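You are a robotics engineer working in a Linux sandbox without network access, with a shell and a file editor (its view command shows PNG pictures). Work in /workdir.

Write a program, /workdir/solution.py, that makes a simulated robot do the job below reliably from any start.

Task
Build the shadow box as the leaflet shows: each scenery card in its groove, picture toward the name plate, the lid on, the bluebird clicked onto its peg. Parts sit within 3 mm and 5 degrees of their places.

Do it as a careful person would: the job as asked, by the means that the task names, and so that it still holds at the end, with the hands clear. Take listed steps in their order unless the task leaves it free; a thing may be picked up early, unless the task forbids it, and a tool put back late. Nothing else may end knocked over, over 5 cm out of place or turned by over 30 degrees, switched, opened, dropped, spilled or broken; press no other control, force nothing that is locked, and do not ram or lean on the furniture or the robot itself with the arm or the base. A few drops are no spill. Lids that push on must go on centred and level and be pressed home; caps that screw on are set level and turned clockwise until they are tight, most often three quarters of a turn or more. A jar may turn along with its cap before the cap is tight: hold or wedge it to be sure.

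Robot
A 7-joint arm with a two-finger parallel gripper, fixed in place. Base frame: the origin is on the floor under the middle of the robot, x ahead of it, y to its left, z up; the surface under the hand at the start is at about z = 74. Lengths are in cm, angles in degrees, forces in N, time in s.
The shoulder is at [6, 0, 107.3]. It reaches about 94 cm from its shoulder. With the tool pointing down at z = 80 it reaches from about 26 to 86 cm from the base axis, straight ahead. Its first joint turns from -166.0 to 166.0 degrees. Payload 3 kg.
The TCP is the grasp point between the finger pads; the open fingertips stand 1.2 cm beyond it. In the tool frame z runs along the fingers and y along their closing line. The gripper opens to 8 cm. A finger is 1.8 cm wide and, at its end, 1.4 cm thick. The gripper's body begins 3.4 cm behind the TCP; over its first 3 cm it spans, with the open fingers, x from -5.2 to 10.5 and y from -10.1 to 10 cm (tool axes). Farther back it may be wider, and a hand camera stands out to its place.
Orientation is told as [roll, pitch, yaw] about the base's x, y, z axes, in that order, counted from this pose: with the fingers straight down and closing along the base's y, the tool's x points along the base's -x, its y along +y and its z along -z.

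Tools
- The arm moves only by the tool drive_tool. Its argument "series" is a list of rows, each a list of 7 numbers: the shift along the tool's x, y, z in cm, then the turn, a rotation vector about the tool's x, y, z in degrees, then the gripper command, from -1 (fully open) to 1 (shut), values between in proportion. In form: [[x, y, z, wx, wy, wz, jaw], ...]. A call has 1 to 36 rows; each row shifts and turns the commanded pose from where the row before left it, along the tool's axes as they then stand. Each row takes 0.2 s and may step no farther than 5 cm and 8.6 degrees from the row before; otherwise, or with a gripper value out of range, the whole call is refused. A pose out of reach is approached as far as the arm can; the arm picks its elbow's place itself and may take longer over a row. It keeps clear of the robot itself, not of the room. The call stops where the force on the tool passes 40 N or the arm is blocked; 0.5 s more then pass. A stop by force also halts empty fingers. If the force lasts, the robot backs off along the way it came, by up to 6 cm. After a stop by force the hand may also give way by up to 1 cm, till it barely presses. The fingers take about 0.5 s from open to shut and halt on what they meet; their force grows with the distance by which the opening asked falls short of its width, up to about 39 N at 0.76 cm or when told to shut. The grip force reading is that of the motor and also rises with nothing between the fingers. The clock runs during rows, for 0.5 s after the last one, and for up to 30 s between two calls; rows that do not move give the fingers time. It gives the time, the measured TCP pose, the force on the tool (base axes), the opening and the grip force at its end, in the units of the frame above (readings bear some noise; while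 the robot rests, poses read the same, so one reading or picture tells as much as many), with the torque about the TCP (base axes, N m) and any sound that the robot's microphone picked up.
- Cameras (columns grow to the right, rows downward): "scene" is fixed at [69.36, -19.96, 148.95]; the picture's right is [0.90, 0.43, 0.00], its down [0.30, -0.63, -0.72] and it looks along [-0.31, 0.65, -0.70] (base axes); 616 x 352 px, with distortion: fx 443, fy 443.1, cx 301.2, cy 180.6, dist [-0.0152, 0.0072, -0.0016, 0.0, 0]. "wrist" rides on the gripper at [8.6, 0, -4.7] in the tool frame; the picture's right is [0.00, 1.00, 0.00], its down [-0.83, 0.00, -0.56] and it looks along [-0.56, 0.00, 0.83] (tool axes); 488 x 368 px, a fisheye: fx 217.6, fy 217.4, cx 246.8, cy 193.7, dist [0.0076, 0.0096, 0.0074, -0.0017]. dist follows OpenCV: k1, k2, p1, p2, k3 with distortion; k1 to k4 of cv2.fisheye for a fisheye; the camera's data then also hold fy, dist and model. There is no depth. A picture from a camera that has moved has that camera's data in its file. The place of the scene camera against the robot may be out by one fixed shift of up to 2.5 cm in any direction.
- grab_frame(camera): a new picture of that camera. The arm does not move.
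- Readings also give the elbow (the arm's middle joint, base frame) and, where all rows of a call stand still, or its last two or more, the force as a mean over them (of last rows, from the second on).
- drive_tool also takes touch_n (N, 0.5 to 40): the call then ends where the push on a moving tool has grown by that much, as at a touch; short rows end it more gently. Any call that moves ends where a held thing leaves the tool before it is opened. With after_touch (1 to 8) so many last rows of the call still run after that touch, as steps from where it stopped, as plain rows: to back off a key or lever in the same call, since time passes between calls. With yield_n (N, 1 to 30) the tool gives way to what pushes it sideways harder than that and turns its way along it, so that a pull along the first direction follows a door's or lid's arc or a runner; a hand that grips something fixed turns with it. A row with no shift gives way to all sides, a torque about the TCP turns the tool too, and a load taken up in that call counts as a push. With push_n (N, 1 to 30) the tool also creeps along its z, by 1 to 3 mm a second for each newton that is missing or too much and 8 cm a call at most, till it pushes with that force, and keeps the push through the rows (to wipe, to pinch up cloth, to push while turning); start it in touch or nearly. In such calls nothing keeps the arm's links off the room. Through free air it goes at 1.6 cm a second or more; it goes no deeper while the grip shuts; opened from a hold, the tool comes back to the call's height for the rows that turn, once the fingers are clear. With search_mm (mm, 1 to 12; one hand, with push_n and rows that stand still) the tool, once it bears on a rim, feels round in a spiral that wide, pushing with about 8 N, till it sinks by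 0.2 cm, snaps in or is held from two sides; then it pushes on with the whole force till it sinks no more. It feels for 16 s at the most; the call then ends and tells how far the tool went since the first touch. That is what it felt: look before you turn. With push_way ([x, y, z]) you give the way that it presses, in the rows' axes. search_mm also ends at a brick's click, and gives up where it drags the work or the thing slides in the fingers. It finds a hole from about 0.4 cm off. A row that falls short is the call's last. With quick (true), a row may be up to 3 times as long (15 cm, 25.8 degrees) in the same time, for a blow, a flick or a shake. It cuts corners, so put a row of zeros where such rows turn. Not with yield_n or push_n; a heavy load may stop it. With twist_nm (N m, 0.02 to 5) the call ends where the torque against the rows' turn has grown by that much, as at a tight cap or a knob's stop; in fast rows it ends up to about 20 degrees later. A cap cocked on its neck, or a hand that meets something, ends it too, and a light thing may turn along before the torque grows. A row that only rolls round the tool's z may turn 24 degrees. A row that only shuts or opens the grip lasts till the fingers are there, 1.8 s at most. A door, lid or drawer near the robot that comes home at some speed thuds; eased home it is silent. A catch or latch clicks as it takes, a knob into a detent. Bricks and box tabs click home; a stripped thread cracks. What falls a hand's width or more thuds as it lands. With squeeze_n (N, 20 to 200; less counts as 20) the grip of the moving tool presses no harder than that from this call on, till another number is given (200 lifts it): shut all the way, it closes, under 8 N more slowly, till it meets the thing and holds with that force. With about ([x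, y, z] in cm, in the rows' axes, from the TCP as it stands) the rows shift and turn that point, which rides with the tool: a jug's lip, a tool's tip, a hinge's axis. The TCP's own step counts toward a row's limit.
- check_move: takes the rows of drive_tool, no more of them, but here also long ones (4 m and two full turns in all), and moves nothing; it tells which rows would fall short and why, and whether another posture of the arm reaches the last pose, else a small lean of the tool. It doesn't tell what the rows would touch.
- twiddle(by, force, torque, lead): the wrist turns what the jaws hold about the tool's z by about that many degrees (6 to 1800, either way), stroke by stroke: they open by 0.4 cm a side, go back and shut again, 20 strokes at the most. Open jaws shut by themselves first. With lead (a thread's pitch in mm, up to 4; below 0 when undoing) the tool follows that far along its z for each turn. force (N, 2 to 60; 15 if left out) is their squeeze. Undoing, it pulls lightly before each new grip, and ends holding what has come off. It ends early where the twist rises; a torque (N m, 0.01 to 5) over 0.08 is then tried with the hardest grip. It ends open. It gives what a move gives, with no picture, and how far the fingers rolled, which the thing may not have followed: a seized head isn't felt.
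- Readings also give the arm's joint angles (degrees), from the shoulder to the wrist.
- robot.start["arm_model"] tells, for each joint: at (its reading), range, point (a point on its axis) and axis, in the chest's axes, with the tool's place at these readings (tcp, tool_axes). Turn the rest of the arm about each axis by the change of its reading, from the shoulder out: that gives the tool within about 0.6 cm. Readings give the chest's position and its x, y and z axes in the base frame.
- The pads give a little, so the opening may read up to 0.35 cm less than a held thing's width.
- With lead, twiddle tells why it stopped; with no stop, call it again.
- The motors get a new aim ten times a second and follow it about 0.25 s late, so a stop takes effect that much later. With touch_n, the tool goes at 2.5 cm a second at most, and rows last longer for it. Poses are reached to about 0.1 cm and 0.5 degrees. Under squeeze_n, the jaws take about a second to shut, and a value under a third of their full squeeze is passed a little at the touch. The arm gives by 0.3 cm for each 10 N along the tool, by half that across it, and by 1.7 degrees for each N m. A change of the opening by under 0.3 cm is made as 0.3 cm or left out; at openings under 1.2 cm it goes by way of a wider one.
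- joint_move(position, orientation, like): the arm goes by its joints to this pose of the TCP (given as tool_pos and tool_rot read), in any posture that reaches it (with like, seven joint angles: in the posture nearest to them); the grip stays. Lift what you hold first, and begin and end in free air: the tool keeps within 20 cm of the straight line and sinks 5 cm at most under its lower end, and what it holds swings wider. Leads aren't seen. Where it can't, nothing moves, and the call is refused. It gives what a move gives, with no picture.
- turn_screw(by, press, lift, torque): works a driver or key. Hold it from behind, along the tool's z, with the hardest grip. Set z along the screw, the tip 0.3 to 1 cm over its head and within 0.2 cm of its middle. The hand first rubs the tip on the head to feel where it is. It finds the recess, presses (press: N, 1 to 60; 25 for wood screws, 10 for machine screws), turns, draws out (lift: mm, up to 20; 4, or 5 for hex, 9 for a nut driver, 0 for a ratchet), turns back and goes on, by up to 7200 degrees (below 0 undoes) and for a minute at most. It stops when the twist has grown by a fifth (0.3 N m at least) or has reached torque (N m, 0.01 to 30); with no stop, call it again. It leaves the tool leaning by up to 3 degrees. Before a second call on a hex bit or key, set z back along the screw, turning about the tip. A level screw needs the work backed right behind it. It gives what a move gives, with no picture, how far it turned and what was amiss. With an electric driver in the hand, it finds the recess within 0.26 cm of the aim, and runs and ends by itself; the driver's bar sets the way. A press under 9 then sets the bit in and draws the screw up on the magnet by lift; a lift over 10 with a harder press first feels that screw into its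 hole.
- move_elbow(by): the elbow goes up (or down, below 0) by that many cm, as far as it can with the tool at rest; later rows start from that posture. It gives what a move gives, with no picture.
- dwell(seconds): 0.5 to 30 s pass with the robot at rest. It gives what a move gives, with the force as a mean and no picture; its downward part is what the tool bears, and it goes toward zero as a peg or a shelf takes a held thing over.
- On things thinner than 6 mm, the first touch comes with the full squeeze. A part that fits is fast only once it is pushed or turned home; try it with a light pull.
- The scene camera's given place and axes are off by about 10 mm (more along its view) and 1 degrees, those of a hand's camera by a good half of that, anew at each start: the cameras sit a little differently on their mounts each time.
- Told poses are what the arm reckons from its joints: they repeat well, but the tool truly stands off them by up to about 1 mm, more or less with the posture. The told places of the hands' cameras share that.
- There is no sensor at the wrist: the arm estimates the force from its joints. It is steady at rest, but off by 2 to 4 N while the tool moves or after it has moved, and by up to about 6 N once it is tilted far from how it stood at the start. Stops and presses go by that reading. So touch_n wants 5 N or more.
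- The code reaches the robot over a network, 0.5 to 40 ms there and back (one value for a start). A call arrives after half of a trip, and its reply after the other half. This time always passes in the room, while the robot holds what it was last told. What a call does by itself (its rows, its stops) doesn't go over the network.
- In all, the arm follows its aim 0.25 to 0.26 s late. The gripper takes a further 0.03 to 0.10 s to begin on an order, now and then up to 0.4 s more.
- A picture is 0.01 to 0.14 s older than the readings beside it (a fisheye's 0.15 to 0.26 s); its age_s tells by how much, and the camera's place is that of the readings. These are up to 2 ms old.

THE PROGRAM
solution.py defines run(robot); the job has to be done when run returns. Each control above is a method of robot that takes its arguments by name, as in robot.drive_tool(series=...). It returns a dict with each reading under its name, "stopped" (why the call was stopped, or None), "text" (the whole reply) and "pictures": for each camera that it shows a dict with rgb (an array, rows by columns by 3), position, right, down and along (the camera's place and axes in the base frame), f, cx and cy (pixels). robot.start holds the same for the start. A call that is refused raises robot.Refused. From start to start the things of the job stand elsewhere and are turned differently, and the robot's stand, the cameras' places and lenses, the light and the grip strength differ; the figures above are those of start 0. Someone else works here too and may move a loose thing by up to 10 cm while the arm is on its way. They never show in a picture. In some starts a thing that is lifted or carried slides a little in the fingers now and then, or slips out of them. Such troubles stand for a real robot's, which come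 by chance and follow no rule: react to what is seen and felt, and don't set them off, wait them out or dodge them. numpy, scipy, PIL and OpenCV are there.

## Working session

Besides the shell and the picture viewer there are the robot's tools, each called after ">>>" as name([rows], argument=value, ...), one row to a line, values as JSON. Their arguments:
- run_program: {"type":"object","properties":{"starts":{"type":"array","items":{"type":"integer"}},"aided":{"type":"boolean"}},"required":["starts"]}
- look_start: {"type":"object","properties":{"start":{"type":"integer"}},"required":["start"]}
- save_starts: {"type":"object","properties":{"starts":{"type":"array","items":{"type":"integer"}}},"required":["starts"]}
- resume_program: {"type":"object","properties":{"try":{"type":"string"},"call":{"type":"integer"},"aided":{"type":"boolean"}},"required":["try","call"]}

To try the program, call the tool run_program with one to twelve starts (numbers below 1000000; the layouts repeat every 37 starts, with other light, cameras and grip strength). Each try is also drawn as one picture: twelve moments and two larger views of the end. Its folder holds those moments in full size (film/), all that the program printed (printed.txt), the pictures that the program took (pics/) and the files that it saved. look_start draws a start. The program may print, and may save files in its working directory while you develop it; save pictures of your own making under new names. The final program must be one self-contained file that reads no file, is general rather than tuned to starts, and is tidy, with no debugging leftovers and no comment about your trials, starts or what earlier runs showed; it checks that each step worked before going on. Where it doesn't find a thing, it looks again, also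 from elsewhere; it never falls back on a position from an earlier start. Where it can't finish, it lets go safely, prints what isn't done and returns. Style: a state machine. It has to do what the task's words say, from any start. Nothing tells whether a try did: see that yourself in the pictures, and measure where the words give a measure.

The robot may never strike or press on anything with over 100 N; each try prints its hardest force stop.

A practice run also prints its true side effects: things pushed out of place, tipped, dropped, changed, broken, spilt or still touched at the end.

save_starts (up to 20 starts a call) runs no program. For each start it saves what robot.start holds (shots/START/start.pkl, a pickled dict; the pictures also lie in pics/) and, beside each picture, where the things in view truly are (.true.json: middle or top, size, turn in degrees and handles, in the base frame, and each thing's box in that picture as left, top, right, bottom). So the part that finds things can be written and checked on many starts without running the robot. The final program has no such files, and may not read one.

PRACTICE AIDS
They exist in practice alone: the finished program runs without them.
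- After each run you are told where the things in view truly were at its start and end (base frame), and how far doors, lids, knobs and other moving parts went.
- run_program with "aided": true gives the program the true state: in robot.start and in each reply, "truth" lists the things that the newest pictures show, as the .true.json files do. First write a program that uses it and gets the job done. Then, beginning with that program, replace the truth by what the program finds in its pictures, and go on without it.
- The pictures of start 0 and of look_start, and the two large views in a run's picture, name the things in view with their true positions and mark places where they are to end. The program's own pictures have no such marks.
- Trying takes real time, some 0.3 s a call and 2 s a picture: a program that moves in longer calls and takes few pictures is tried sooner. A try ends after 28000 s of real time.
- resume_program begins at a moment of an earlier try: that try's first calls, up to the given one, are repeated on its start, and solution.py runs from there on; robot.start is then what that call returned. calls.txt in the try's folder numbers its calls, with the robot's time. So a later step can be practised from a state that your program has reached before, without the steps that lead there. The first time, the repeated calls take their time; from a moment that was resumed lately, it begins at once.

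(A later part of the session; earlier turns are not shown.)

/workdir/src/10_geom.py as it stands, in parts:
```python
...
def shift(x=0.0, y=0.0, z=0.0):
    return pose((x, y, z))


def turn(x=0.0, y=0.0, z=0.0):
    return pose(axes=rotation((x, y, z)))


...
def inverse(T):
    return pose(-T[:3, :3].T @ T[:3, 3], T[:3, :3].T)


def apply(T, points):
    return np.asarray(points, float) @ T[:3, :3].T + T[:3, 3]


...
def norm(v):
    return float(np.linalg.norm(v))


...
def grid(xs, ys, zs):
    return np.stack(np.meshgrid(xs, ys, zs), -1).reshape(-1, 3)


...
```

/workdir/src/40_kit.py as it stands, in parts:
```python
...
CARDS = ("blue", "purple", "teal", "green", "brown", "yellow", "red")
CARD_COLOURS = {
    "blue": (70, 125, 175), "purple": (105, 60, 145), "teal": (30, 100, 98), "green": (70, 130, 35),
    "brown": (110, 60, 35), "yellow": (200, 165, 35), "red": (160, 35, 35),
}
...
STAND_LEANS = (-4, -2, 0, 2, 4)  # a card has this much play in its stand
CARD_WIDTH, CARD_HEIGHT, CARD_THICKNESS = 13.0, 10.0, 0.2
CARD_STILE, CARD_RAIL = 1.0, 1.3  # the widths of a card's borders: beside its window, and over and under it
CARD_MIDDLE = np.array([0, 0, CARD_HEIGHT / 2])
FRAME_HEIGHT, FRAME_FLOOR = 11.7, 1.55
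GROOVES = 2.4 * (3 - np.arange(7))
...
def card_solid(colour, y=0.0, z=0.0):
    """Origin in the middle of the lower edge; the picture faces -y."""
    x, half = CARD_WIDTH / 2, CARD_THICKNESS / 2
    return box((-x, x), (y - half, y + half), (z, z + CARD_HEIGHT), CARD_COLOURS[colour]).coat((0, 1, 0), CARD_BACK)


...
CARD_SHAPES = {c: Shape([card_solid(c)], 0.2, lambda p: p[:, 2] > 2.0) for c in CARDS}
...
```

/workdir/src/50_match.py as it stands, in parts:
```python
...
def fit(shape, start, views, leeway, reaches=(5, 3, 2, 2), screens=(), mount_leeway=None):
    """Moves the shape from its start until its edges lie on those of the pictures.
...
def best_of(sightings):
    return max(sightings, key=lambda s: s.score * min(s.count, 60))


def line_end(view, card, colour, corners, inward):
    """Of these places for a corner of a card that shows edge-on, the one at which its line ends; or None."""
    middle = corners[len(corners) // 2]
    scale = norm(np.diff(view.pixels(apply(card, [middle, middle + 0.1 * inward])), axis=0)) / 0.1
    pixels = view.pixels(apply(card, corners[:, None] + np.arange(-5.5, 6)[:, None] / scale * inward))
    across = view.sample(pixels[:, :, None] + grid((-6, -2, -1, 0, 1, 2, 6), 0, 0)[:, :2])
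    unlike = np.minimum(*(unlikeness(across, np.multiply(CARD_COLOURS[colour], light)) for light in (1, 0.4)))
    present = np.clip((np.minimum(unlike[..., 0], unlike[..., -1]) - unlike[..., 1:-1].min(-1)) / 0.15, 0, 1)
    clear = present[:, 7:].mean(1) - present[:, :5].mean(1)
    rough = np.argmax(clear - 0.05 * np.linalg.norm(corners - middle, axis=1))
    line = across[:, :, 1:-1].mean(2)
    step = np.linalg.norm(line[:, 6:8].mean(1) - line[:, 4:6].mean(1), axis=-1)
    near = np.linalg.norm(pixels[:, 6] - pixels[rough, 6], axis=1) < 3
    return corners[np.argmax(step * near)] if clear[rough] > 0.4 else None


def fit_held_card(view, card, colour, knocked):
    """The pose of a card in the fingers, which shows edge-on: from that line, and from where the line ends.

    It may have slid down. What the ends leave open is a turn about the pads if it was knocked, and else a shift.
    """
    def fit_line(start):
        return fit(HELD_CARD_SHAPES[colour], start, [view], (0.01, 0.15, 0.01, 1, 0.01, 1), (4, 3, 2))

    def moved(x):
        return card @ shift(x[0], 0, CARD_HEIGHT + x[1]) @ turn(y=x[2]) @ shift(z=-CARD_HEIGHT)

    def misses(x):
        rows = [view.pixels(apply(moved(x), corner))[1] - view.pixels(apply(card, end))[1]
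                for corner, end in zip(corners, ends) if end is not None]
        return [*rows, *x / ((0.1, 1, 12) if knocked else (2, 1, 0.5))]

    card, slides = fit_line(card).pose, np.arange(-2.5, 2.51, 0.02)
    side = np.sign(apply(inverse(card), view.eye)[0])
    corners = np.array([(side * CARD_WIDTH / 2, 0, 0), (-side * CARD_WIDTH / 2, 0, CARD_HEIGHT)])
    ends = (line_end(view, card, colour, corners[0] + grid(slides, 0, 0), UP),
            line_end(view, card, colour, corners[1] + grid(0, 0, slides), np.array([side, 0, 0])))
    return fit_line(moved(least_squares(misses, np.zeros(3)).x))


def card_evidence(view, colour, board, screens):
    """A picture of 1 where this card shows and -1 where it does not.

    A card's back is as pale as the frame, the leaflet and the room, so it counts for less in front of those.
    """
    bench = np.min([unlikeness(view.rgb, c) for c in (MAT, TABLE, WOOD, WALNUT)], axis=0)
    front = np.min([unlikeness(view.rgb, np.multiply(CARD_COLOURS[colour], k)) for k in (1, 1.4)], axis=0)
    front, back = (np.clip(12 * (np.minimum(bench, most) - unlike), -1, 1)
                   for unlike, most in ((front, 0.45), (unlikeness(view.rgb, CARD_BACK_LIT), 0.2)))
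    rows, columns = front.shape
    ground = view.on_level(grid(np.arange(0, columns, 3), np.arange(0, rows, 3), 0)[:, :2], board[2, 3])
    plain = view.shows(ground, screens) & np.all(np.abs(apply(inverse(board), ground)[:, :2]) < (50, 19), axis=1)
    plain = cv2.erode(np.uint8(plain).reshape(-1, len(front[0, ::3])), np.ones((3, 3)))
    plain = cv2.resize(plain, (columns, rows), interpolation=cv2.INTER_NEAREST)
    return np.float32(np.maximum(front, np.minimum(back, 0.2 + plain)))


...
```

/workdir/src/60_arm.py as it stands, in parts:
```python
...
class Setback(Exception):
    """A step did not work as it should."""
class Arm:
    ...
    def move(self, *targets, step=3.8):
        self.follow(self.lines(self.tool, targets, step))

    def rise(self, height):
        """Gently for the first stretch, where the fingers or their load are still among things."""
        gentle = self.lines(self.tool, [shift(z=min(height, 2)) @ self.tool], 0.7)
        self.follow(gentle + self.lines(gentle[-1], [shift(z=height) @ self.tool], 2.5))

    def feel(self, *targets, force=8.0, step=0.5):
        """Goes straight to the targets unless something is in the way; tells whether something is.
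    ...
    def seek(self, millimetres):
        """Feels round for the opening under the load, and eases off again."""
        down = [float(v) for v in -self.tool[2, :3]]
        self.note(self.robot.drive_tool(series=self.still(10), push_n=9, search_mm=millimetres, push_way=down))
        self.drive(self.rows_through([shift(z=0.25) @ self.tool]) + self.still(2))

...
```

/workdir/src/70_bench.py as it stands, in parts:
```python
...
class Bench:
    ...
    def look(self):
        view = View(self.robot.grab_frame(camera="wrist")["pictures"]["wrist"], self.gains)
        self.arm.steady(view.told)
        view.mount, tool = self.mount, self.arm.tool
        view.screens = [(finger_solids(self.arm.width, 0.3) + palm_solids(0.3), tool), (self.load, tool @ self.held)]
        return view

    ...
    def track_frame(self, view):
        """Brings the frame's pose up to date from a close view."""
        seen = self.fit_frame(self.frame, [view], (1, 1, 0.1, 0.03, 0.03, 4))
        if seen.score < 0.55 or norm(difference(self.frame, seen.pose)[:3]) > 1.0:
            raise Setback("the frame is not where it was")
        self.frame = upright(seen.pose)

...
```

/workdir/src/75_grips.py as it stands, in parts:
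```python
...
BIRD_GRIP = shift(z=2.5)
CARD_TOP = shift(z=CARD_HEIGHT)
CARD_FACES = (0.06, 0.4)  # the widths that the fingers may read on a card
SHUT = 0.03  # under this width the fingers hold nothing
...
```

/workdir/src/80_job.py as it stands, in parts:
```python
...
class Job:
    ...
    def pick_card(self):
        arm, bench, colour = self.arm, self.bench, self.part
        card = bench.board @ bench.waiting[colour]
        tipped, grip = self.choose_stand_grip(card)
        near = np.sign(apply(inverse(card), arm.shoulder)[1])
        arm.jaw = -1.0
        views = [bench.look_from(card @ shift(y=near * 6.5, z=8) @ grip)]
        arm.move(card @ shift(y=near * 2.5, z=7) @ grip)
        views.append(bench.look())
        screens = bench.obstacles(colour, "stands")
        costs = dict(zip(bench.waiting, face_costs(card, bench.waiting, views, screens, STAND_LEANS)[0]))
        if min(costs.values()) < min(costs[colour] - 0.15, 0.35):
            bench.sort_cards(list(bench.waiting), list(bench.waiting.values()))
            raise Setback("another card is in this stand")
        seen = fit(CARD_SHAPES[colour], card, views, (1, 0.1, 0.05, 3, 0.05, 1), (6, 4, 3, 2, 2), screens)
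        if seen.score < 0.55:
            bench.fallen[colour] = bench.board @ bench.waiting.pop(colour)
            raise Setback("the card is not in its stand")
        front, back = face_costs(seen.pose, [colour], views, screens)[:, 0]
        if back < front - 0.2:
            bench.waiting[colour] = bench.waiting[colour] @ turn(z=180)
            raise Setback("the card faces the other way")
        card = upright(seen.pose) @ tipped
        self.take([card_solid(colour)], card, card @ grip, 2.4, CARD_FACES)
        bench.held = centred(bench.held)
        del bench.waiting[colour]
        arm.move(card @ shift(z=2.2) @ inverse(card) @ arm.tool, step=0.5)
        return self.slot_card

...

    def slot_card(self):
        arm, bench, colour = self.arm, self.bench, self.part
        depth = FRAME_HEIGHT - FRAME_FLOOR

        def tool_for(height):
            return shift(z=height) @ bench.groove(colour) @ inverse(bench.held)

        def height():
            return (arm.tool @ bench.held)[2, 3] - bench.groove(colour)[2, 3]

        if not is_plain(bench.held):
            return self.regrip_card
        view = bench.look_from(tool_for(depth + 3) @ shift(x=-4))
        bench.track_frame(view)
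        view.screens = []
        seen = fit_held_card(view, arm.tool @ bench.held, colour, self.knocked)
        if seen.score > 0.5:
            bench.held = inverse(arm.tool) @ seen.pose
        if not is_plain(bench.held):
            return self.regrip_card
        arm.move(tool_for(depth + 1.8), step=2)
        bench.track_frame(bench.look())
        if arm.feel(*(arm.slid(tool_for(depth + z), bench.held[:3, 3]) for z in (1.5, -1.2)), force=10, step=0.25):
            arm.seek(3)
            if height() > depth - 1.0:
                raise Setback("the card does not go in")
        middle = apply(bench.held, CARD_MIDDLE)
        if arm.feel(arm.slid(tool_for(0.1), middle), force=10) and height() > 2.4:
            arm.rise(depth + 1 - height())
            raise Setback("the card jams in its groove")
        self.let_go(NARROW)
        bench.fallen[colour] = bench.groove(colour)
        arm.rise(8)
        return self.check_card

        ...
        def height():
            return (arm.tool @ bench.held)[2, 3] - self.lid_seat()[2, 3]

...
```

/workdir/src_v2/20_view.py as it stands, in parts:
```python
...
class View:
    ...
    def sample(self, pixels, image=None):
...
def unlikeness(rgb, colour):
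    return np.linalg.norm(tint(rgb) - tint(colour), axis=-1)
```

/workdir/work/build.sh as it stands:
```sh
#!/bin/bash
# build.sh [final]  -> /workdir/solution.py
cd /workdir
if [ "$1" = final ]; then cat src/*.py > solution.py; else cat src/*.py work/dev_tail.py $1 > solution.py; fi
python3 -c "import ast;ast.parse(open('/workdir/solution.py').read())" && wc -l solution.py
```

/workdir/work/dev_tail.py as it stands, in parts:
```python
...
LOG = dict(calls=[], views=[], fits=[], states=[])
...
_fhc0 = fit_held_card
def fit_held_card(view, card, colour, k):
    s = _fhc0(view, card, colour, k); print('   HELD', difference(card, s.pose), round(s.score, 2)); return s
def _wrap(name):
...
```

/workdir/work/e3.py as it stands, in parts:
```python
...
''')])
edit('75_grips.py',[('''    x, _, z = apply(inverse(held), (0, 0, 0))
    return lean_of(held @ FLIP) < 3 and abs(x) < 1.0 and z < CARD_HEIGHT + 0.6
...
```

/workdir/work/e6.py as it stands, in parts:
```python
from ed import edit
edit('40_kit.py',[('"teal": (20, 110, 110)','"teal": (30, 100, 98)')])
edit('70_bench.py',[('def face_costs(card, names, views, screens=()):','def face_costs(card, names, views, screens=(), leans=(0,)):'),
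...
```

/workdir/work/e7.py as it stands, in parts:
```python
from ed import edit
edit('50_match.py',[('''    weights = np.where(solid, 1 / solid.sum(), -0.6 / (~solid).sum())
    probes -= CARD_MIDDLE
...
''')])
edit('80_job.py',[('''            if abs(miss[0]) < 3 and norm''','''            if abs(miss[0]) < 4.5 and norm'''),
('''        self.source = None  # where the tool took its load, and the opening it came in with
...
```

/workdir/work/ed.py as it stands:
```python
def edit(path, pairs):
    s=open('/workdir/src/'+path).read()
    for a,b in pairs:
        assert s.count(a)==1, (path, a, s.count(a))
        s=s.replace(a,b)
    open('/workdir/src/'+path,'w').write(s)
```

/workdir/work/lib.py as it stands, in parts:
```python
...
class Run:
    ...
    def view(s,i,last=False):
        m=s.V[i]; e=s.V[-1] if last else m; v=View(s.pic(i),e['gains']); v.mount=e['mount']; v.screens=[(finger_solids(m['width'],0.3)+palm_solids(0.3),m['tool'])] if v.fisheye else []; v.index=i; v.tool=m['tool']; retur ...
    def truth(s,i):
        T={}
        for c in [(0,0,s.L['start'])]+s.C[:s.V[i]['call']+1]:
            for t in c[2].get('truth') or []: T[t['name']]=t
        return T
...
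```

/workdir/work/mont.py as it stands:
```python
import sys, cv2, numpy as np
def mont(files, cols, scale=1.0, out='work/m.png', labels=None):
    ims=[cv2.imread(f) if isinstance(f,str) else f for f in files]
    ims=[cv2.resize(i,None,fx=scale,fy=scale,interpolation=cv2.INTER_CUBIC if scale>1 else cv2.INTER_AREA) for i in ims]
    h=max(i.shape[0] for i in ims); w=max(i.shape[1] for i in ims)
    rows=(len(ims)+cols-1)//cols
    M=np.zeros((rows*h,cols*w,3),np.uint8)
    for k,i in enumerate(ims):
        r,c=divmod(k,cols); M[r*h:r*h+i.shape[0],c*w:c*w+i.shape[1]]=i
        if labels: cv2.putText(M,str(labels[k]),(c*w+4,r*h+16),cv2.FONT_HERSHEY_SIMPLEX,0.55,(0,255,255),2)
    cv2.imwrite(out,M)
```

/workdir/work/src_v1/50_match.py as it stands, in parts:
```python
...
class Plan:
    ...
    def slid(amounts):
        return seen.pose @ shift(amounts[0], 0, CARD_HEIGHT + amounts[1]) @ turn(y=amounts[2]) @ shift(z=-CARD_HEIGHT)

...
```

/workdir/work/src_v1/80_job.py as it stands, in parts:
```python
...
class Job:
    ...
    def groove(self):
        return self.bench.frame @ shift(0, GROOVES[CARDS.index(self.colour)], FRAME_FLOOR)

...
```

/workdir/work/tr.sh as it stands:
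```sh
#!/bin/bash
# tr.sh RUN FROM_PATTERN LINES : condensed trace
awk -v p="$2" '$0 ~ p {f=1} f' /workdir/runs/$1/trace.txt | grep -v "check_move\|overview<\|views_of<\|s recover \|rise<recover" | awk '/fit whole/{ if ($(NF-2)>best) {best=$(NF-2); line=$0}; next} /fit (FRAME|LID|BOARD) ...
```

View /workdir/work/a.png

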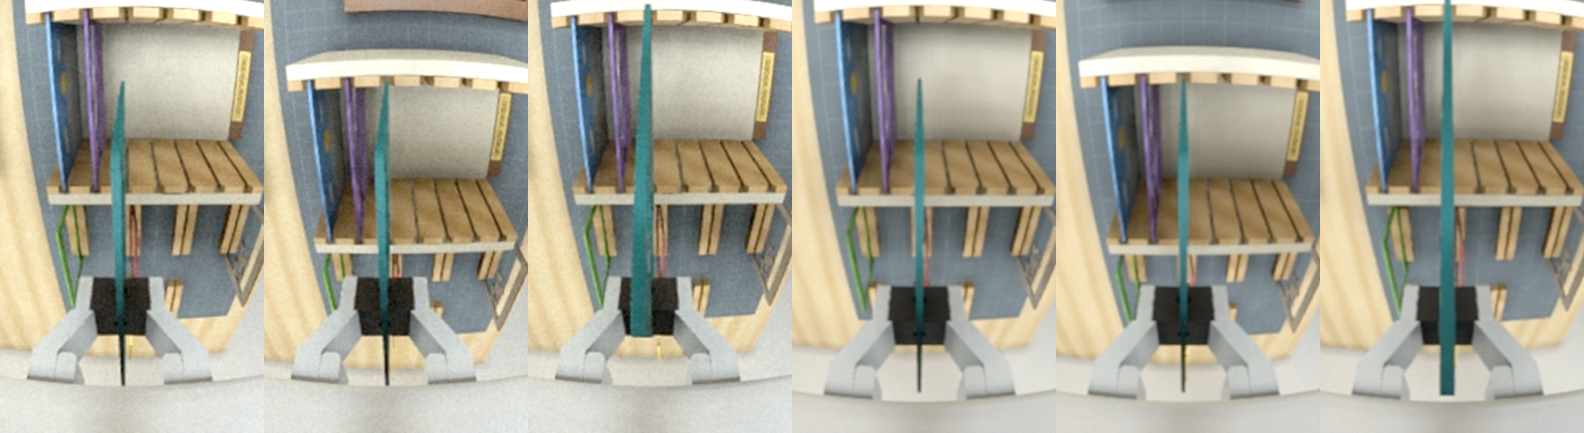

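```bash
cd /workdir/work; cat > t62.py <<'E'
from lib import *
n=0;late=[];early=[]
for d in sorted(glob.glob('/workdir/runs/0[123][1234]_start*')):
    name=os.path.basename(d)
    if name[:3] not in('014','024','031','032'): continue
    try: r=Run(name)
    except Exception as e: continue
    for i,m in enumerate(r.V[:-1]):
        m2=r.V[i+1]
        if 'slot_card' in m['where'] and 'slot_card' in m2['where'] and m2['call']-m['call']<=3 and m['held'] is not None:
            zs=[]
            for j in(i,i+1):
                T=r.truth(j); c=[apply(inverse(r.V[j]['tool']),t['centre']) for k,t in T.items() if 'scenery' in k and t.get('tilt',0)<3]
                c=[p for p in c if norm(p-(0,0,4.5))<2.2]
                zs.append(c[0][2] if c else np.nan)
            if np.isnan(zs).any(): continue
            n+=1
            if zs[0]>4.65: early.append(round(zs[0]-4.3,1))
            if abs(zs[1]-zs[0])>0.3: late.append((name,i,round(zs[1]-zs[0],1)))
print(n,'early',len(early),early,'late',late)
E
python3 t62.py; cd ..; work/tr.sh 032_start13 'pick_card red' 30 | cut -c1-200
```

```text
260 early 18 [np.float64(0.8), np.float64(0.7), np.float64(0.6), np.float64(0.9), np.float64(1.5), np.float64(1.1), np.float64(0.5), np.float64(1.2), np.float64(1.2), np.float64(1.6), np.float64(1.4), np.float64(1.8), np.float64(1.1), np.float64(0.7), np.float64(1.4), np.float64(1.2), np.float64(0.5), np.float64(1.2)] late [('032_start5', 21, np.float64(0.3))]
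== [25] pick_card red @168
#170 306s pick_card 7r  p[27.95, 63.58, 92.2] r[0.3, -0.2, 135.4] F[0.5, -0.1, -0.9] w8.01 q7 -59.3  
#172 308s pick_card 4r  p[30.81, 66.46, 91.16] r[-0.2, 0.0, 135.4] F[1.0, 0.2, -1.2] w8.01 q7 -60.5  
  fit red v[41, 42] pick_card at [32.42 68.47 74.92] yaw -41.82 lean 0.31 moved [-0.28  0.06  0.03 -0.31 -0.    2.81] score 0.29 n 446
!! SETBACK pick_card red the card is not in its stand
red: the card is not in its stand
== [26] recover red @173
  fit BOARD v[43, 44, 45] fitted<track_board<recover at [43.23 52.8  74.82] yaw -44.68 lean 0.03 moved [-0.08  0.01 -0.06  0.03 -0.02 -0.05] score 0.91 n 1620
== [27] find_card red @182
  fit whole red v[46, 47, 48] close_sighting at [32.59 68.32 75.14] yaw -44.80 lean 4.16 moved [ 0.02  0.04 -0.3  -0.53 -0.8  -0.24] score 0.60 n 868
== [28] pick_card red @191
#193 341s pick_card 9r  p[28.02, 63.67, 92.43] r[-0.2, 0.1, 135.3] F[-0.1, 0.7, -0.3] w8.01 q7 -58.2  
#195 342s pick_card 4r  p[30.79, 66.56, 91.44] r[0.3, -0.1, 135.3] F[-0.3, 0.2, 0.0] w8.01 q7 -59.9  
  fit red v[49, 50] pick_card at [32.32 68.42 75.18] yaw -43.17 lean 2.34 moved [-0.26 -0.12  0.04 -2.34  0.    1.63] score 0.27 n 441
!! SETBACK pick_card red the card is not in its stand
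red: the card is not in its stand
== [29] recover red @196
  fit BOARD v[51, 52, 53] fitted<track_board<recover at [43.19 52.81 74.79] yaw -44.63 lean 0.10 moved [-0.04 -0.02 -0.03  0.1   0.01  0.05] score 0.94 n 1460
== [30] find_card red @205
  fit whole red v[54, 55, 56] close_sighting at [32.57 68.32 74.98] yaw -44.90 lean 3.57 moved [-0.  0.  0. -0. -0. -0.] score 0.64 n 1032
== [31] pick_card red @214
#216 379s pick_card 13r  p[27.92, 63.71, 92.08] r[0.2, 0.3, 135.2] F[0.9, 0.8, -0.8] w8.01 q7 -58.2  
#218 381s pick_card 4r  p[30.74, 66.5, 91.12] r[-0.1, -0.1, 135.2] F[0.5, 0.7, 1.0] w8.01 q7 -59.8  
  fit red v[57, 58] pick_card at [32.33 68.51 74.86] yaw -42.62 lean 2.15 moved [-0.3  -0.03  0.04 -2.15 -0.    2.29] score 0.25 n 450
!! SETBACK pick_card red the card is not in its stand
red: the card is not in its stand
== [32] recover red @219
  fit BOARD v[59, 60, 61] fitted<track_board<recover at [43.24 52.75 74.82] yaw -44.63 lean 0.06 moved [ 0.07 -0.01  0.02 -0.04  0.04  0.  ] score 0.95 n 1343
== [33] find_card red @228
  fit whole red v[62, 63, 64] close_sighting at [32.63 68.29 75.62] yaw -44.87 lean 5.43 moved [ 0.06  0.02  0.8   5.42 -0.32  0.05] score 0.60 n 1006
```

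```bash
cd /workdir; python3 - <<'E'
import sys; sys.path.insert(0,'work')
from ed import edit
edit('80_job.py',[("""        seen = fit(CARD_SHAPES[colour], card, views, (1, 0.1, 0.05, 3, 0.05, 1), (6, 4, 3, 2, 2), screens)
        if seen.score < 0.55:
            bench.fallen""","""        seen = best_of(fit(CARD_SHAPES[colour], card @ turn(x=lean), views, (1, 0.1, 0.05, 3, 0.05, 1), (6, 4, 3, 2, 2),
                           screens) for lean in STAND_LEANS)
        if seen.score < 0.55:
            bench.fallen"""),
("""    def slot_card(self):
        arm, bench, colour = self.arm, self.bench, self.part
        depth = FRAME_HEIGHT - FRAME_FLOOR

        def tool_for(height):
            return shift(z=height) @ bench.groove(colour) @ inverse(bench.held)
""","""    def slot_card(self):
        \"\"\"The card has little play between the walls, so it goes in aslant, one lower corner after the other.\"\"\"
        arm, bench, colour = self.arm, self.bench, self.part
        depth, near = FRAME_HEIGHT - FRAME_FLOOR, np.sign(apply(inverse(bench.frame), arm.shoulder)[0])
        corner = shift(x=near * CARD_WIDTH / 2)

        def tool_for(height, aside=0.0, slant=0.0):
            card = shift(near * aside, 0, height) @ corner @ turn(y=near * slant) @ inverse(corner)
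            return bench.groove(colour) @ card @ inverse(bench.held)
"""),
("""        arm.move(tool_for(depth + 1.8), step=2)
        bench.track_frame(bench.look())
        if arm.feel(*(arm.slid(tool_for(depth + z), bench.held[:3, 3]) for z in (1.5, -1.2)), force=10, step=0.25):
            arm.seek(3)
            if height() > depth - 1.0:
                raise Setback("the card does not go in")
        middle = apply(bench.held, CARD_MIDDLE)
        if arm.feel(arm.slid(tool_for(0.1), middle), force=10) and height() > 2.4:
            arm.rise(depth + 1 - height())
            raise Setback("the card jams in its groove")
""","""        arm.move(tool_for(depth + 1.5, -0.2, 8), step=2)
        bench.track_frame(bench.look())
        tip, middle = (bench.held @ corner)[:3, 3], apply(bench.held, CARD_MIDDLE)
        stuck = (arm.feel(*(arm.slid(tool_for(depth + z, -0.2, 8), tip) for z in (1.2, -0.9)), force=10, step=0.25)
                 or arm.feel(tool_for(depth - 0.9, 0.1, 8), tool_for(depth - 1.3, 0.2), force=10, step=0.25)
                 or arm.feel(*(arm.slid(tool_for(z), middle) for z in (depth - 1.8, 0.1)), force=10))
        if stuck and height() > 2.4:
            arm.rise(depth + 2 - height())
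            raise Setback("the card does not go into its groove")
""")])
edit('50_match.py',[("""    It may have slid down. What the ends leave open is a turn about the pads if it was knocked, and else a shift.
    \"\"\"
""","""    It may have slid down. What the ends leave open is a turn about the pads if it was knocked, and else a shift.
    \"\"\"
""")])
E
cd work; cat > t63.py <<'E'
from lib import *
# knocked cases: first slot views after a setback
for name in ('031_start9','032_start7','032_start9'):
    r=Run(name)
    for i,m in enumerate(r.V[:-1]):
        m2=r.V[i+1]
        if 'slot_card' in m['where'] and not ('slot_card' in r.V[i-1]['where'] and m['call']-r.V[i-1]['call']<=3) and m['held'] is not None:
            col=CARDS[len(m['placed'])]; t=r.truth(i)[col+' scenery card']
            if t.get('tilt',0)<3: continue
            v=r.view(i); v.screens=[]; card=m['tool']@m['held']; out=[]
            for th in range(-40,41,10):
                s=fit_held_card(v,card@CARD_TOP@turn(y=th)@inverse(CARD_TOP),col,True)
                H=inverse(m['tool'])@s.pose; out.append((round(s.score,2),round(np.degrees(np.arctan2(-H[0,2],-H[2,2]))),apply(H,CARD_MIDDLE)[::2]))
            b=max(out,key=lambda o:o[0])
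            print(name,i,'true',apply(inverse(m['tool']),t['centre'])[::2],t['tilt'],'best',b,'|',' '.join(f'{o[1]}:{o[0]}' for o in out))
E
python3 t63.py
```

```text
031_start9 22 true [-0.4   6.04] 7 best (0.96, -6, array([-0.61,  6.09])) | 32:0.2 30:0.32 13:0.37 -10:0.87 -8:0.95 -6:0.96 -20:0.52 -30:0.6 -40:0.68
031_start9 27 true [-1.47  5.98] 20 best (0.97, -15, array([-1.38,  5.78])) | 29:0.21 30:0.3 20:0.4 3:0.52 -16:0.94 -15:0.97 -6:0.65 -30:0.59 -40:0.63
031_start9 32 true [-1.94  5.61] 27 best (0.95, -17, array([-1.28,  5.39])) | 29:0.25 30:0.35 20:0.41 1:0.47 -17:0.95 -16:0.8 -9:0.64 -30:0.7 -40:0.69
031_start9 37 true [-1.46  5.95] 19 best (0.99, -16, array([-1.44,  5.77])) | 31:0.26 30:0.35 20:0.43 3:0.47 -17:0.97 -16:0.99 -7:0.62 -30:0.65 -40:0.71
031_start9 42 true [-1.8   5.62] 23 best (0.91, -17, array([-1.31,  5.43])) | 30:0.19 30:0.16 20:0.44 1:0.55 -17:0.91 -16:0.87 -9:0.65 -30:0.67 -40:0.69
031_start9 47 true [-2.5  5.4] 30 best (0.95, -19, array([-1.73,  5.64])) | 30:0.28 30:0.23 20:0.44 1:0.43 -17:0.44 -19:0.95 -9:0.58 -30:0.73 -40:0.71
031_start9 63 true [ 4.97 16.24] 90 best (0.57, 0, array([0.02, 4.41])) | 40:0.15 13:0.43 12:0.53 10:0.32 0:0.57 5:0.35 -20:0.16 -30:0.24 -40:0.19
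032_start7 28 true [1.99 3.53] 29 best (0.66, 29, array([1.98, 3.5 ])) | 29:0.66 27:0.66 26:0.61 27:0.6 4:0.46 4:0.47 -18:0.39 -30:0.56 -40:0.54
032_start7 33 true [2.94 2.5 ] 48 best (0.77, -43, array([-4.49,  4.67])) | 37:0.62 42:0.69 29:0.49 10:0.51 0:0.45 -10:0.49 -20:0.52 -43:0.77 -47:0.75
032_start7 38 true [2.86 2.51] 49 best (0.77, 44, array([2.71, 1.88])) | 38:0.62 44:0.77 32:0.52 10:0.54 0:0.46 -10:0.5 -20:0.47 -30:0.74 -50:0.72
032_start7 43 true [2.87 2.58] 48 best (0.79, -47, array([-3.82,  2.86])) | 44:0.75 40:0.66 28:0.47 10:0.52 0:0.5 -10:0.48 -20:0.48 -30:0.72 -47:0.79
032_start7 48 true [2.83 2.6 ] 48 best (0.64, -40, array([-3.4 ,  3.23])) | 40:0.5 36:0.46 25:0.46 25:0.44 0:0.5 -10:0.47 -33:0.52 -30:0.52 -40:0.64
032_start7 53 true [2.84 2.61] 48 best (0.73, -43, array([-3.57,  3.08])) | 40:0.55 46:0.48 24:0.5 27:0.49 0:0.52 -10:0.49 -20:0.43 -30:0.53 -43:0.73
032_start7 58 true [2.72 2.6 ] 48 best (0.71, -40, array([-3.4 ,  3.22])) | 53:0.35 38:0.48 21:0.55 24:0.49 0:0.53 -10:0.49 -20:0.43 -30:0.53 -40:0.71
032_start9 28 true [2.3  3.22] 32 best (0.93, 31, array([2.35, 3.48])) | 31:0.93 30:0.74 29:0.77 10:0.57 0:0.48 -10:0.43 -19:0.19 -31:0.21 -40:0.47
032_start9 33 true [2.93 2.39] 47 best (0.75, 39, array([3.22, 3.38])) | 51:0.52 39:0.75 20:0.48 10:0.48 0:0.47 -3:0.47 -17:0.42 -30:0.17 -40:0.17
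032_start9 38 true [2.89 2.44] 46 best (0.81, 39, array([3.07, 3.27])) | 39:0.81 39:0.79 20:0.44 10:0.42 0:0.48 2:0.49 -20:0.39 -30:0.17 -40:0.17
032_start9 43 true [2.84 2.47] 47 best (0.97, 42, array([2.62, 2.22])) | 42:0.97 39:0.83 20:0.67 10:0.49 0:0.49 -10:0.49 -20:0.49 -30:0.17 -40:0.17
032_start9 48 true [2.74 2.47] 46 best (0.77, 37, array([3.05, 3.47])) | 38:0.76 37:0.77 37:0.76 10:0.66 0:0.65 -10:0.49 -20:0.65 -30:0.17 -40:0.17
032_start9 53 true [2.59 2.54] 45 best (0.85, 40, array([ 1.73, -0.97])) | 36:0.82 35:0.8 40:0.85 10:0.65 0:0.66 -3:0.65 -16:0.65 -30:0.72 -40:0.78
032_start9 58 true [2.5  2.61] 45 best (0.88, 35, array([2.75, 3.38])) | 35:0.88 34:0.88 34:0.87 10:0.65 0:0.63 -6:0.63 -20:0.66 -18:0.64 -40:0.79
```

```bash
cd /workdir; python3 - <<'E'
import sys; sys.path.insert(0,'work')
from ed import edit
edit('50_match.py',[('''def line_end(view, card, colour, corners, inward):
''','''def line_at(view, pixels, colour):
    """The colour at these pixels, and how clearly (0 to 1) the line of a card that shows edge-on runs through them."""
    across = view.sample(pixels[..., None, :] + grid((-6, -2, -1, 0, 1, 2, 6), 0, 0)[:, :2])
    unlike = np.minimum(*(unlikeness(across, np.multiply(CARD_COLOURS[colour], light)) for light in (1, 0.4)))
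    contrast = np.minimum(unlike[..., 0], unlike[..., -1]) - unlike[..., 1:-1].min(-1)
    return across[..., 1:-1, :].mean(-2), np.clip(contrast / 0.15, 0, 1)


def line_end(view, card, colour, corners, inward):
'''),
('''    across = view.sample(pixels[:, :, None] + grid((-6, -2, -1, 0, 1, 2, 6), 0, 0)[:, :2])
    unlike = np.minimum(*(unlikeness(across, np.multiply(CARD_COLOURS[colour], light)) for light in (1, 0.4)))
    present = np.clip((np.minimum(unlike[..., 0], unlike[..., -1]) - unlike[..., 1:-1].min(-1)) / 0.15, 0, 1)
''','''    line, present = line_at(view, pixels, colour)
'''),
('''    line = across[:, :, 1:-1].mean(2)
''',''),
('''def fit_held_card(view, card, colour, knocked):
    """The pose of a card in the fingers, which shows edge-on: from that line, and from where the line ends.

    It may have slid down. What the ends leave open is a turn about the pads if it was knocked, and else a shift.
    """
''','''def fit_held_card(view, card, colour, leeway=(2, 1, 0.5)):
    """The pose of a card in the fingers, which shows edge-on: from that line, and from where the line ends.

    leeway holds how far it may have shifted, slid down and turned about the pads.
    """
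'''),
("*x / ((0.1, 1, 12) if knocked else (2, 1, 0.5))]","*x / leeway]"),
('''def card_evidence(''','''def fit_knocked_card(view, card, colour):
    """The same for a card that may have turned far about the pads."""
    side = np.sign(apply(inverse(card), view.eye)[0])
    pixels = view.pixels(apply(card, grid(side * np.arange(2, 13, 0.25), 0, 0)))
    present = line_at(view, pixels, colour)[1] - 0.5

    def merit(seen):
        end = view.pixels(apply(seen.pose, card_solid(colour).corners))[:, 1].min()
        return seen.score + np.mean(present * np.sign(pixels[:, 1] - end))

    return max((fit_held_card(view, card @ CARD_TOP @ turn(y=angle) @ inverse(CARD_TOP), colour, (0.1, 1, 12))
                for angle in range(-40, 41, 10)), key=merit)


def card_evidence(''')])
edit('80_job.py',[("seen = fit_held_card(view, arm.tool @ bench.held, colour, self.knocked)","seen = (fit_knocked_card if self.knocked else fit_held_card)(view, arm.tool @ bench.held, colour)")])
edit('75_grips.py',[("CARD_TOP = shift(z=CARD_HEIGHT)\n","")])
edit('40_kit.py',[("CARD_MIDDLE = np.array([0, 0, CARD_HEIGHT / 2])\n","CARD_MIDDLE, CARD_TOP = np.array([0, 0, CARD_HEIGHT / 2]), shift(z=CARD_HEIGHT)\n")])
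E
sed -i 's/^def fit_held_card(view, card, colour, k):/def fit_held_card(view, card, colour, *k):/; s/_fhc0(view, card, colour, k)/_fhc0(view, card, colour, *k)/' work/dev_tail.py
cd work; cat > t63.py <<'E'
from lib import *
for name in ('031_start9','032_start7','032_start9','032_start2','032_start13'):
    r=Run(name)
    for i,m in enumerate(r.V[:-1]):
        if 'slot_card' in m['where'] and not ('slot_card' in r.V[i-1]['where'] and m['call']-r.V[i-1]['call']<=3) and m['held'] is not None:
            col=CARDS[len(m['placed'])]; t=r.truth(i)[col+' scenery card']
            v=r.view(i); v.screens=[]; card=m['tool']@m['held']
            s=fit_knocked_card(v,card,col); H=inverse(m['tool'])@s.pose
            print(name,i,'true',apply(inverse(m['tool']),t['centre'])[::2],t['tilt'],'got',round(s.score,2),round(np.degrees(np.arctan2(-H[0,2],-H[2,2]))),apply(H,CARD_MIDDLE)[::2])
E
python3 t63.py
```

```text
031_start9 12 true [0.38 4.22] 0 got 0.97 2 [0.2  4.12]
031_start9 17 true [0.08 5.9 ] 0 got 0.96 0 [-0.02  6.  ]
031_start9 22 true [-0.4   6.04] 7 got 0.96 -6 [-0.61  6.09]
031_start9 27 true [-1.47  5.98] 20 got 0.97 -15 [-1.38  5.78]
031_start9 32 true [-1.94  5.61] 27 got 0.95 -17 [-1.28  5.39]
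031_start9 37 true [-1.46  5.95] 19 got 0.99 -16 [-1.44  5.77]
031_start9 42 true [-1.8   5.62] 23 got 0.91 -17 [-1.31  5.43]
031_start9 47 true [-2.5  5.4] 30 got 0.95 -19 [-1.73  5.64]
031_start9 63 true [ 4.97 16.24] 90 got 0.57 0 [0.02 4.41]
031_start9 68 true [ 4.18 17.51] 0 got 0.95 0 [0.01 4.41]
031_start9 73 true [ 4.14 17.44] 0 got 0.93 -3 [-0.27  4.66]
031_start9 78 true [ 4.06 17.34] 0 got 0.82 0 [-0.02  4.2 ]
031_start9 83 true [ 4.2  17.38] 0 got 0.76 -3 [-0.21  5.89]
032_start7 13 true [-0.01  4.39] 0 got 0.83 0 [-0.02  4.39]
032_start7 18 true [-0.1   4.41] 0 got 0.84 -1 [-0.04  4.44]
032_start7 23 true [-0.1   4.33] 0 got 0.87 -1 [-0.13  4.47]
032_start7 28 true [1.99 3.53] 29 got 0.54 -40 [-3.4   3.23]
032_start7 33 true [2.94 2.5 ] 48 got 0.77 -43 [-4.49  4.67]
032_start7 38 true [2.86 2.51] 49 got 0.72 -50 [-3.99  2.66]
032_start7 43 true [2.87 2.58] 48 got 0.79 -47 [-3.82  2.86]
032_start7 48 true [2.83 2.6 ] 48 got 0.64 -40 [-3.4   3.23]
032_start7 53 true [2.84 2.61] 48 got 0.73 -43 [-3.57  3.08]
032_start7 58 true [2.72 2.6 ] 48 got 0.71 -40 [-3.4   3.22]
032_start9 13 true [0.76 4.2 ] 0 got 0.94 4 [0.38 3.99]
032_start9 18 true [0.21 4.28] 0 got 0.99 0 [0.05 4.33]
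032_start9 23 true [0.18 4.38] 0 got 0.98 0 [0.01 4.36]
032_start9 28 true [2.3  3.22] 32 got 0.93 31 [2.35 3.48]
032_start9 33 true [2.93 2.39] 47 got 0.75 39 [3.22 3.38]
032_start9 38 true [2.89 2.44] 46 got 0.81 39 [3.07 3.27]
032_start9 43 true [2.84 2.47] 47 got 0.97 42 [2.62 2.22]
032_start9 48 true [2.74 2.47] 46 got 0.76 37 [3.05 3.47]
032_start9 53 true [2.59 2.54] 45 got 0.85 40 [ 1.73 -0.97]
032_start9 58 true [2.5  2.61] 45 got 0.88 35 [2.75 3.38]
032_start2 13 true [0.33 4.26] 0 got 0.67 2 [0.12 4.07]
032_start2 18 true [0.05 4.36] 0 got 0.78 -1 [-0.05  4.46]
032_start2 23 true [0.02 4.31] 0 got 0.76 0 [-0.06  4.36]
032_start2 28 true [0.07 5.68] 0 got 0.74 0 [-0.01  5.73]
032_start2 33 true [0.06 4.33] 0 got 0.75 0 [-0.02  4.31]
032_start2 38 true [-0.06  4.37] 0 got 0.76 -1 [-0.12  4.5 ]
032_start2 43 true [-0.02  4.35] 0 got 0.72 -1 [-0.11  4.4 ]
032_start13 13 true [0.09 4.35] 0 got 0.72 0 [0.09 4.33]
032_start13 18 true [0.1  6.07] 0 got 0.77 0 [-0.01  6.1 ]
032_start13 23 true [0.1  4.38] 0 got 0.82 0 [-0.01  4.47]
032_start13 28 true [-0.03  4.27] 0 got 0.76 -1 [-0.09  4.43]
032_start13 33 true [0.03 4.21] 0 got 0.75 0 [-0.03  4.3 ]
032_start13 38 true [-0.11  5.39] 0 got 0.8 -1 [-0.13  5.47]
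032_start13 65 true [-0.11  5.01] 0 got 0.74 1 [-0.05  5.04]
```

```bash
cd /workdir; python3 - <<'E'
import sys; sys.path.insert(0,'work')
from ed import edit
edit('50_match.py',[("def line_at(view, pixels, colour):","def line_at(view, pixels, colour, breadth=1.0):"),
("pixels[..., None, :] + grid((-6,","pixels[..., None, :] + breadth * grid((-6,"),
("    present = line_at(view, pixels, colour)[1] - 0.5\n","    present = np.maximum(*(line_at(view, pixels, colour, breadth)[1] for breadth in (1, 2.5))) - 0.5\n")])
E
cd work; python3 t63.py | grep -v '] 0 got 0... -\?[01] '
```

```text
031_start9 12 true [0.38 4.22] 0 got 0.97 2 [0.2  4.12]
031_start9 22 true [-0.4   6.04] 7 got 0.96 -6 [-0.61  6.09]
031_start9 27 true [-1.47  5.98] 20 got 0.97 -15 [-1.38  5.78]
031_start9 32 true [-1.94  5.61] 27 got 0.95 -17 [-1.28  5.39]
031_start9 37 true [-1.46  5.95] 19 got 0.99 -16 [-1.44  5.77]
031_start9 42 true [-1.8   5.62] 23 got 0.91 -17 [-1.31  5.43]
031_start9 47 true [-2.5  5.4] 30 got 0.95 -19 [-1.73  5.64]
031_start9 63 true [ 4.97 16.24] 90 got 0.57 0 [0.02 4.41]
031_start9 73 true [ 4.14 17.44] 0 got 0.93 -3 [-0.27  4.66]
031_start9 83 true [ 4.2  17.38] 0 got 0.76 -3 [-0.21  5.89]
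032_start7 28 true [1.99 3.53] 29 got 0.66 27 [2.06 3.8 ]
032_start7 33 true [2.94 2.5 ] 48 got 0.69 42 [2.98 2.76]
032_start7 38 true [2.86 2.51] 49 got 0.77 44 [2.71 1.88]
032_start7 43 true [2.87 2.58] 48 got 0.75 44 [2.79 2.34]
032_start7 48 true [2.83 2.6 ] 48 got 0.5 40 [3.04 3.24]
032_start7 53 true [2.84 2.61] 48 got 0.55 40 [3.03 3.25]
032_start7 58 true [2.72 2.6 ] 48 got 0.48 38 [3.1 3.7]
032_start9 13 true [0.76 4.2 ] 0 got 0.94 4 [0.38 3.99]
032_start9 28 true [2.3  3.22] 32 got 0.93 31 [2.35 3.48]
032_start9 33 true [2.93 2.39] 47 got 0.75 39 [3.22 3.38]
032_start9 38 true [2.89 2.44] 46 got 0.81 39 [3.07 3.27]
032_start9 43 true [2.84 2.47] 47 got 0.97 42 [2.62 2.22]
032_start9 48 true [2.74 2.47] 46 got 0.76 37 [3.05 3.47]
032_start9 53 true [2.59 2.54] 45 got 0.85 40 [ 1.73 -0.97]
032_start9 58 true [2.5  2.61] 45 got 0.88 35 [2.75 3.38]
032_start2 13 true [0.33 4.26] 0 got 0.67 2 [0.12 4.07]
032_start13 38 true [-0.11  5.39] 0 got 0.8 -1 [-0.13  5.47]
```

```bash
cd /workdir; cat > work/x_err.py <<'E'
_fhc1 = fit_held_card
_ERR = [0.25, -0.25, 0.25, -0.25, 0.6, -0.6, 0.0]
def fit_held_card(view, card, colour, *k):
    s = _fhc1(view, card, colour, *k)
    if k or not _ERR or LOG['job'].bench.placed != list(CARDS[:7 - len(_ERR)]): return s
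    e = _ERR.pop(0); print('ERR', colour, e)
    return s._replace(pose=s.pose @ shift(x=e))
E
work/build.sh work/x_err.py
```

```text
2252 solution.py
```

>>> run_program(starts=[7,9,12], aided=true)

```text
start 7: the program ran to its end; ended at 538 s after 313 calls; force stops 0; side effects: none; picture: runs/033_start7/film.png
truly, at the start (base frame, cm): shadow box frame middle [43.3, 42.0, 80.7], turned -45.0 degrees; blue scenery card middle [25.8, 73.4, 79.9], turned -45.0 degrees; purple scenery card middle [27.3, 52.1, 79.9], turned -45.0 degrees; teal scenery card middle [15.9, 63.4, 79.9], turned -45.0 degrees; green scenery card middle [37.1, 62.1, 79.9], turned -45.0 degrees; brown scenery card middle [22.2, 47.1, 79.9], turned -45.0 degrees; yellow scenery card middle [20.9, 68.4, 79.9], turned -45.0 degrees; red scenery card middle [32.1, 57.0, 79.9], turned -45.0 degrees; shadow box lid middle [56.0, 26.9, 77.1], turned -44.0 degrees; wooden bluebird middle [59.6, 10.5, 75.9], turned -138.0 degrees
truly, at the end (base frame, cm): shadow box frame middle [43.4, 41.9, 80.7], turned -44.0 degrees; blue scenery card middle [49.0, 47.8, 81.5], turned -44.0 degrees; purple scenery card middle [47.3, 46.1, 81.5], turned -43.0 degrees; teal scenery card middle [45.6, 44.4, 81.5], turned -44.0 degrees; green scenery card middle [44.0, 42.6, 81.5], turned -44.0 degrees; brown scenery card middle [42.4, 40.9, 81.5], turned -43.0 degrees; yellow scenery card middle [40.6, 39.2, 81.5], turned -44.0 degrees; red scenery card middle [39.0, 37.4, 81.5], turned -44.0 degrees; shadow box lid middle [44.0, 42.7, 88.0], turned -44.0 degrees; wooden bluebird middle [44.0, 42.7, 91.1], turned -43.0 degrees; shadow box project board middle [42.9,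 41.6, 75.2], turned -45.0 degrees; shadow box leaflet middle [70.5, 54.8, 87.3], turned -48.0 degrees
The shadow box is built.
SETBACKS [('slot_card', 'green', 'the card does not go into its groove'), ('slot_card', 'brown', 'the card does not go into its groove'), ('slot_card', 'yellow', 'the card does not go into its groove')] heard [('feel<peg_bird', 'snap')]
cpu 39 s, calls 313, views 81

start 9: the program ran to its end; ended at 725 s after 415 calls; force stops 0; side effects: none; picture: runs/033_start9/film.png
truly, at the start (base frame, cm): shadow box frame middle [28.1, 52.7, 80.7], turned -45.0 degrees; blue scenery card middle [10.9, 84.2, 79.9], turned -45.0 degrees; purple scenery card middle [12.2, 63.0, 79.9], turned -45.0 degrees; teal scenery card middle [0.9, 74.3, 79.9], turned -45.0 degrees; green scenery card middle [22.1, 72.8, 79.9], turned -45.0 degrees; brown scenery card middle [7.1, 57.9, 79.9], turned -45.0 degrees; yellow scenery card middle [5.9, 79.3, 79.9], turned -45.0 degrees; red scenery card middle [17.0, 67.8, 79.9], turned -45.0 degrees; shadow box lid middle [43.9, 38.8, 77.1], turned -45.0 degrees; wooden bluebird middle [28.2, 28.9, 75.6], turned -73.0 degrees; shadow box project board middle [27.7, 52.3, 75.2], turned -45.0 degrees; shadow box leaflet middle [54.9, 67.7, 87.3], turned -50.0 degrees
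truly, at the end (base frame, cm): shadow box frame middle [29.9, 55.0, 80.7], turned -44.0 degrees; blue scenery card middle [35.5, 60.9, 81.5], turned -44.0 degrees; purple scenery card middle [33.8, 59.1, 81.5], turned -44.0 degrees; teal scenery card middle [32.1, 57.4, 81.5], turned -44.0 degrees; green scenery card middle [30.4, 55.6, 81.5], turned -44.0 degrees; brown scenery card middle [28.8, 53.9, 81.5], turned -44.0 degrees; yellow scenery card middle [27.2, 52.2, 81.5], turned -44.0 degrees; red scenery card middle [25.4, 50.5, 81.5], turned -44.0 degrees; shadow box lid middle [30.5, 55.7, 88.0], turned -44.0 degrees; wooden bluebird middle [30.5, 55.7, 91.1], turned -44.0 degrees; shadow box project board middle [27.7, 52.3, 75.2], turned -45.0 degrees; shadow box leaflet middle [54.9, 67.7, 87.3], turned -50.0 degrees
The shadow box is built.
SETBACKS [('slot_card', 'blue', 'stopped in row 6: the held thing left the tool; the commanded pose is '), ('slot_card', 'blue', 'the frame is not where it was'), ('slot_card', 'purple', 'the card does not go into its groove'), ('slot_card', 'green', 'the card does not go into its groove'), ('slot_card', 'brown', 'the card does not go into its groove'), ('slot_card', 'yellow', 'the card does not go into its groove')] heard [('press<press_bird', 'snap')]
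cpu 60 s, calls 415, views 102

start 12: the program ran to its end; ended at 573 s after 310 calls; force stops 0; side effects: none; picture: runs/033_start12/film.png
truly, at the start (base frame, cm): shadow box frame middle [53.7, 27.8, 80.7], turned 51.0 degrees; blue scenery card middle [31.1, 69.8, 79.9], turned -45.0 degrees; purple scenery card middle [32.5, 48.5, 79.9], turned -45.0 degrees; teal scenery card middle [21.2, 59.9, 79.9], turned -45.0 degrees; green scenery card middle [42.4, 58.5, 79.9], turned -45.0 degrees; brown scenery card middle [27.4, 43.5, 79.9], turned -45.0 degrees; yellow scenery card middle [26.1, 64.8, 79.9], turned -45.0 degrees; red scenery card middle [37.3, 53.4, 79.9], turned -45.0 degrees; shadow box lid middle [78.9, 9.2, 77.1], turned 169.0 degrees; wooden bluebird middle [53.6, 9.3, 75.5], turned -115.0 degrees; shadow box project board middle [48.0, 38.0, 75.2], turned -45.0 degrees
truly, at the end (base frame, cm): shadow box frame middle [54.1, 27.6, 80.7], turned 51.0 degrees; blue scenery card middle [47.8, 32.7, 81.5], turned 51.0 degrees; purple scenery card middle [49.8, 31.2, 81.5], turned 51.0 degrees; teal scenery card middle [51.6, 29.7, 81.5], turned 51.0 degrees; green scenery card middle [53.5, 28.2, 81.5], turned 51.0 degrees; brown scenery card middle [55.3, 26.6, 81.5], turned 51.0 degrees; yellow scenery card middle [57.2, 25.2, 81.5], turned 51.0 degrees; red scenery card middle [59.0, 23.7, 81.5], turned 51.0 degrees; shadow box lid middle [53.5, 28.2, 88.0], turned -129.0 degrees; wooden bluebird middle [53.5, 28.2, 91.1], turned 51.0 degrees; shadow box project board middle [48.1, 38.0, 75.2], turned -45.0 degrees; shadow box leaflet middle [63.4, 64.0, 87.3], turned -40.0 degrees
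The shadow box is built.
SETBACKS [('slot_card', 'brown', 'the card does not go into its groove'), ('slot_card', 'yellow', 'the card does not go into its groove')] heard [('feel<peg_bird', 'snap')]
cpu 34 s, calls 310, views 79
```

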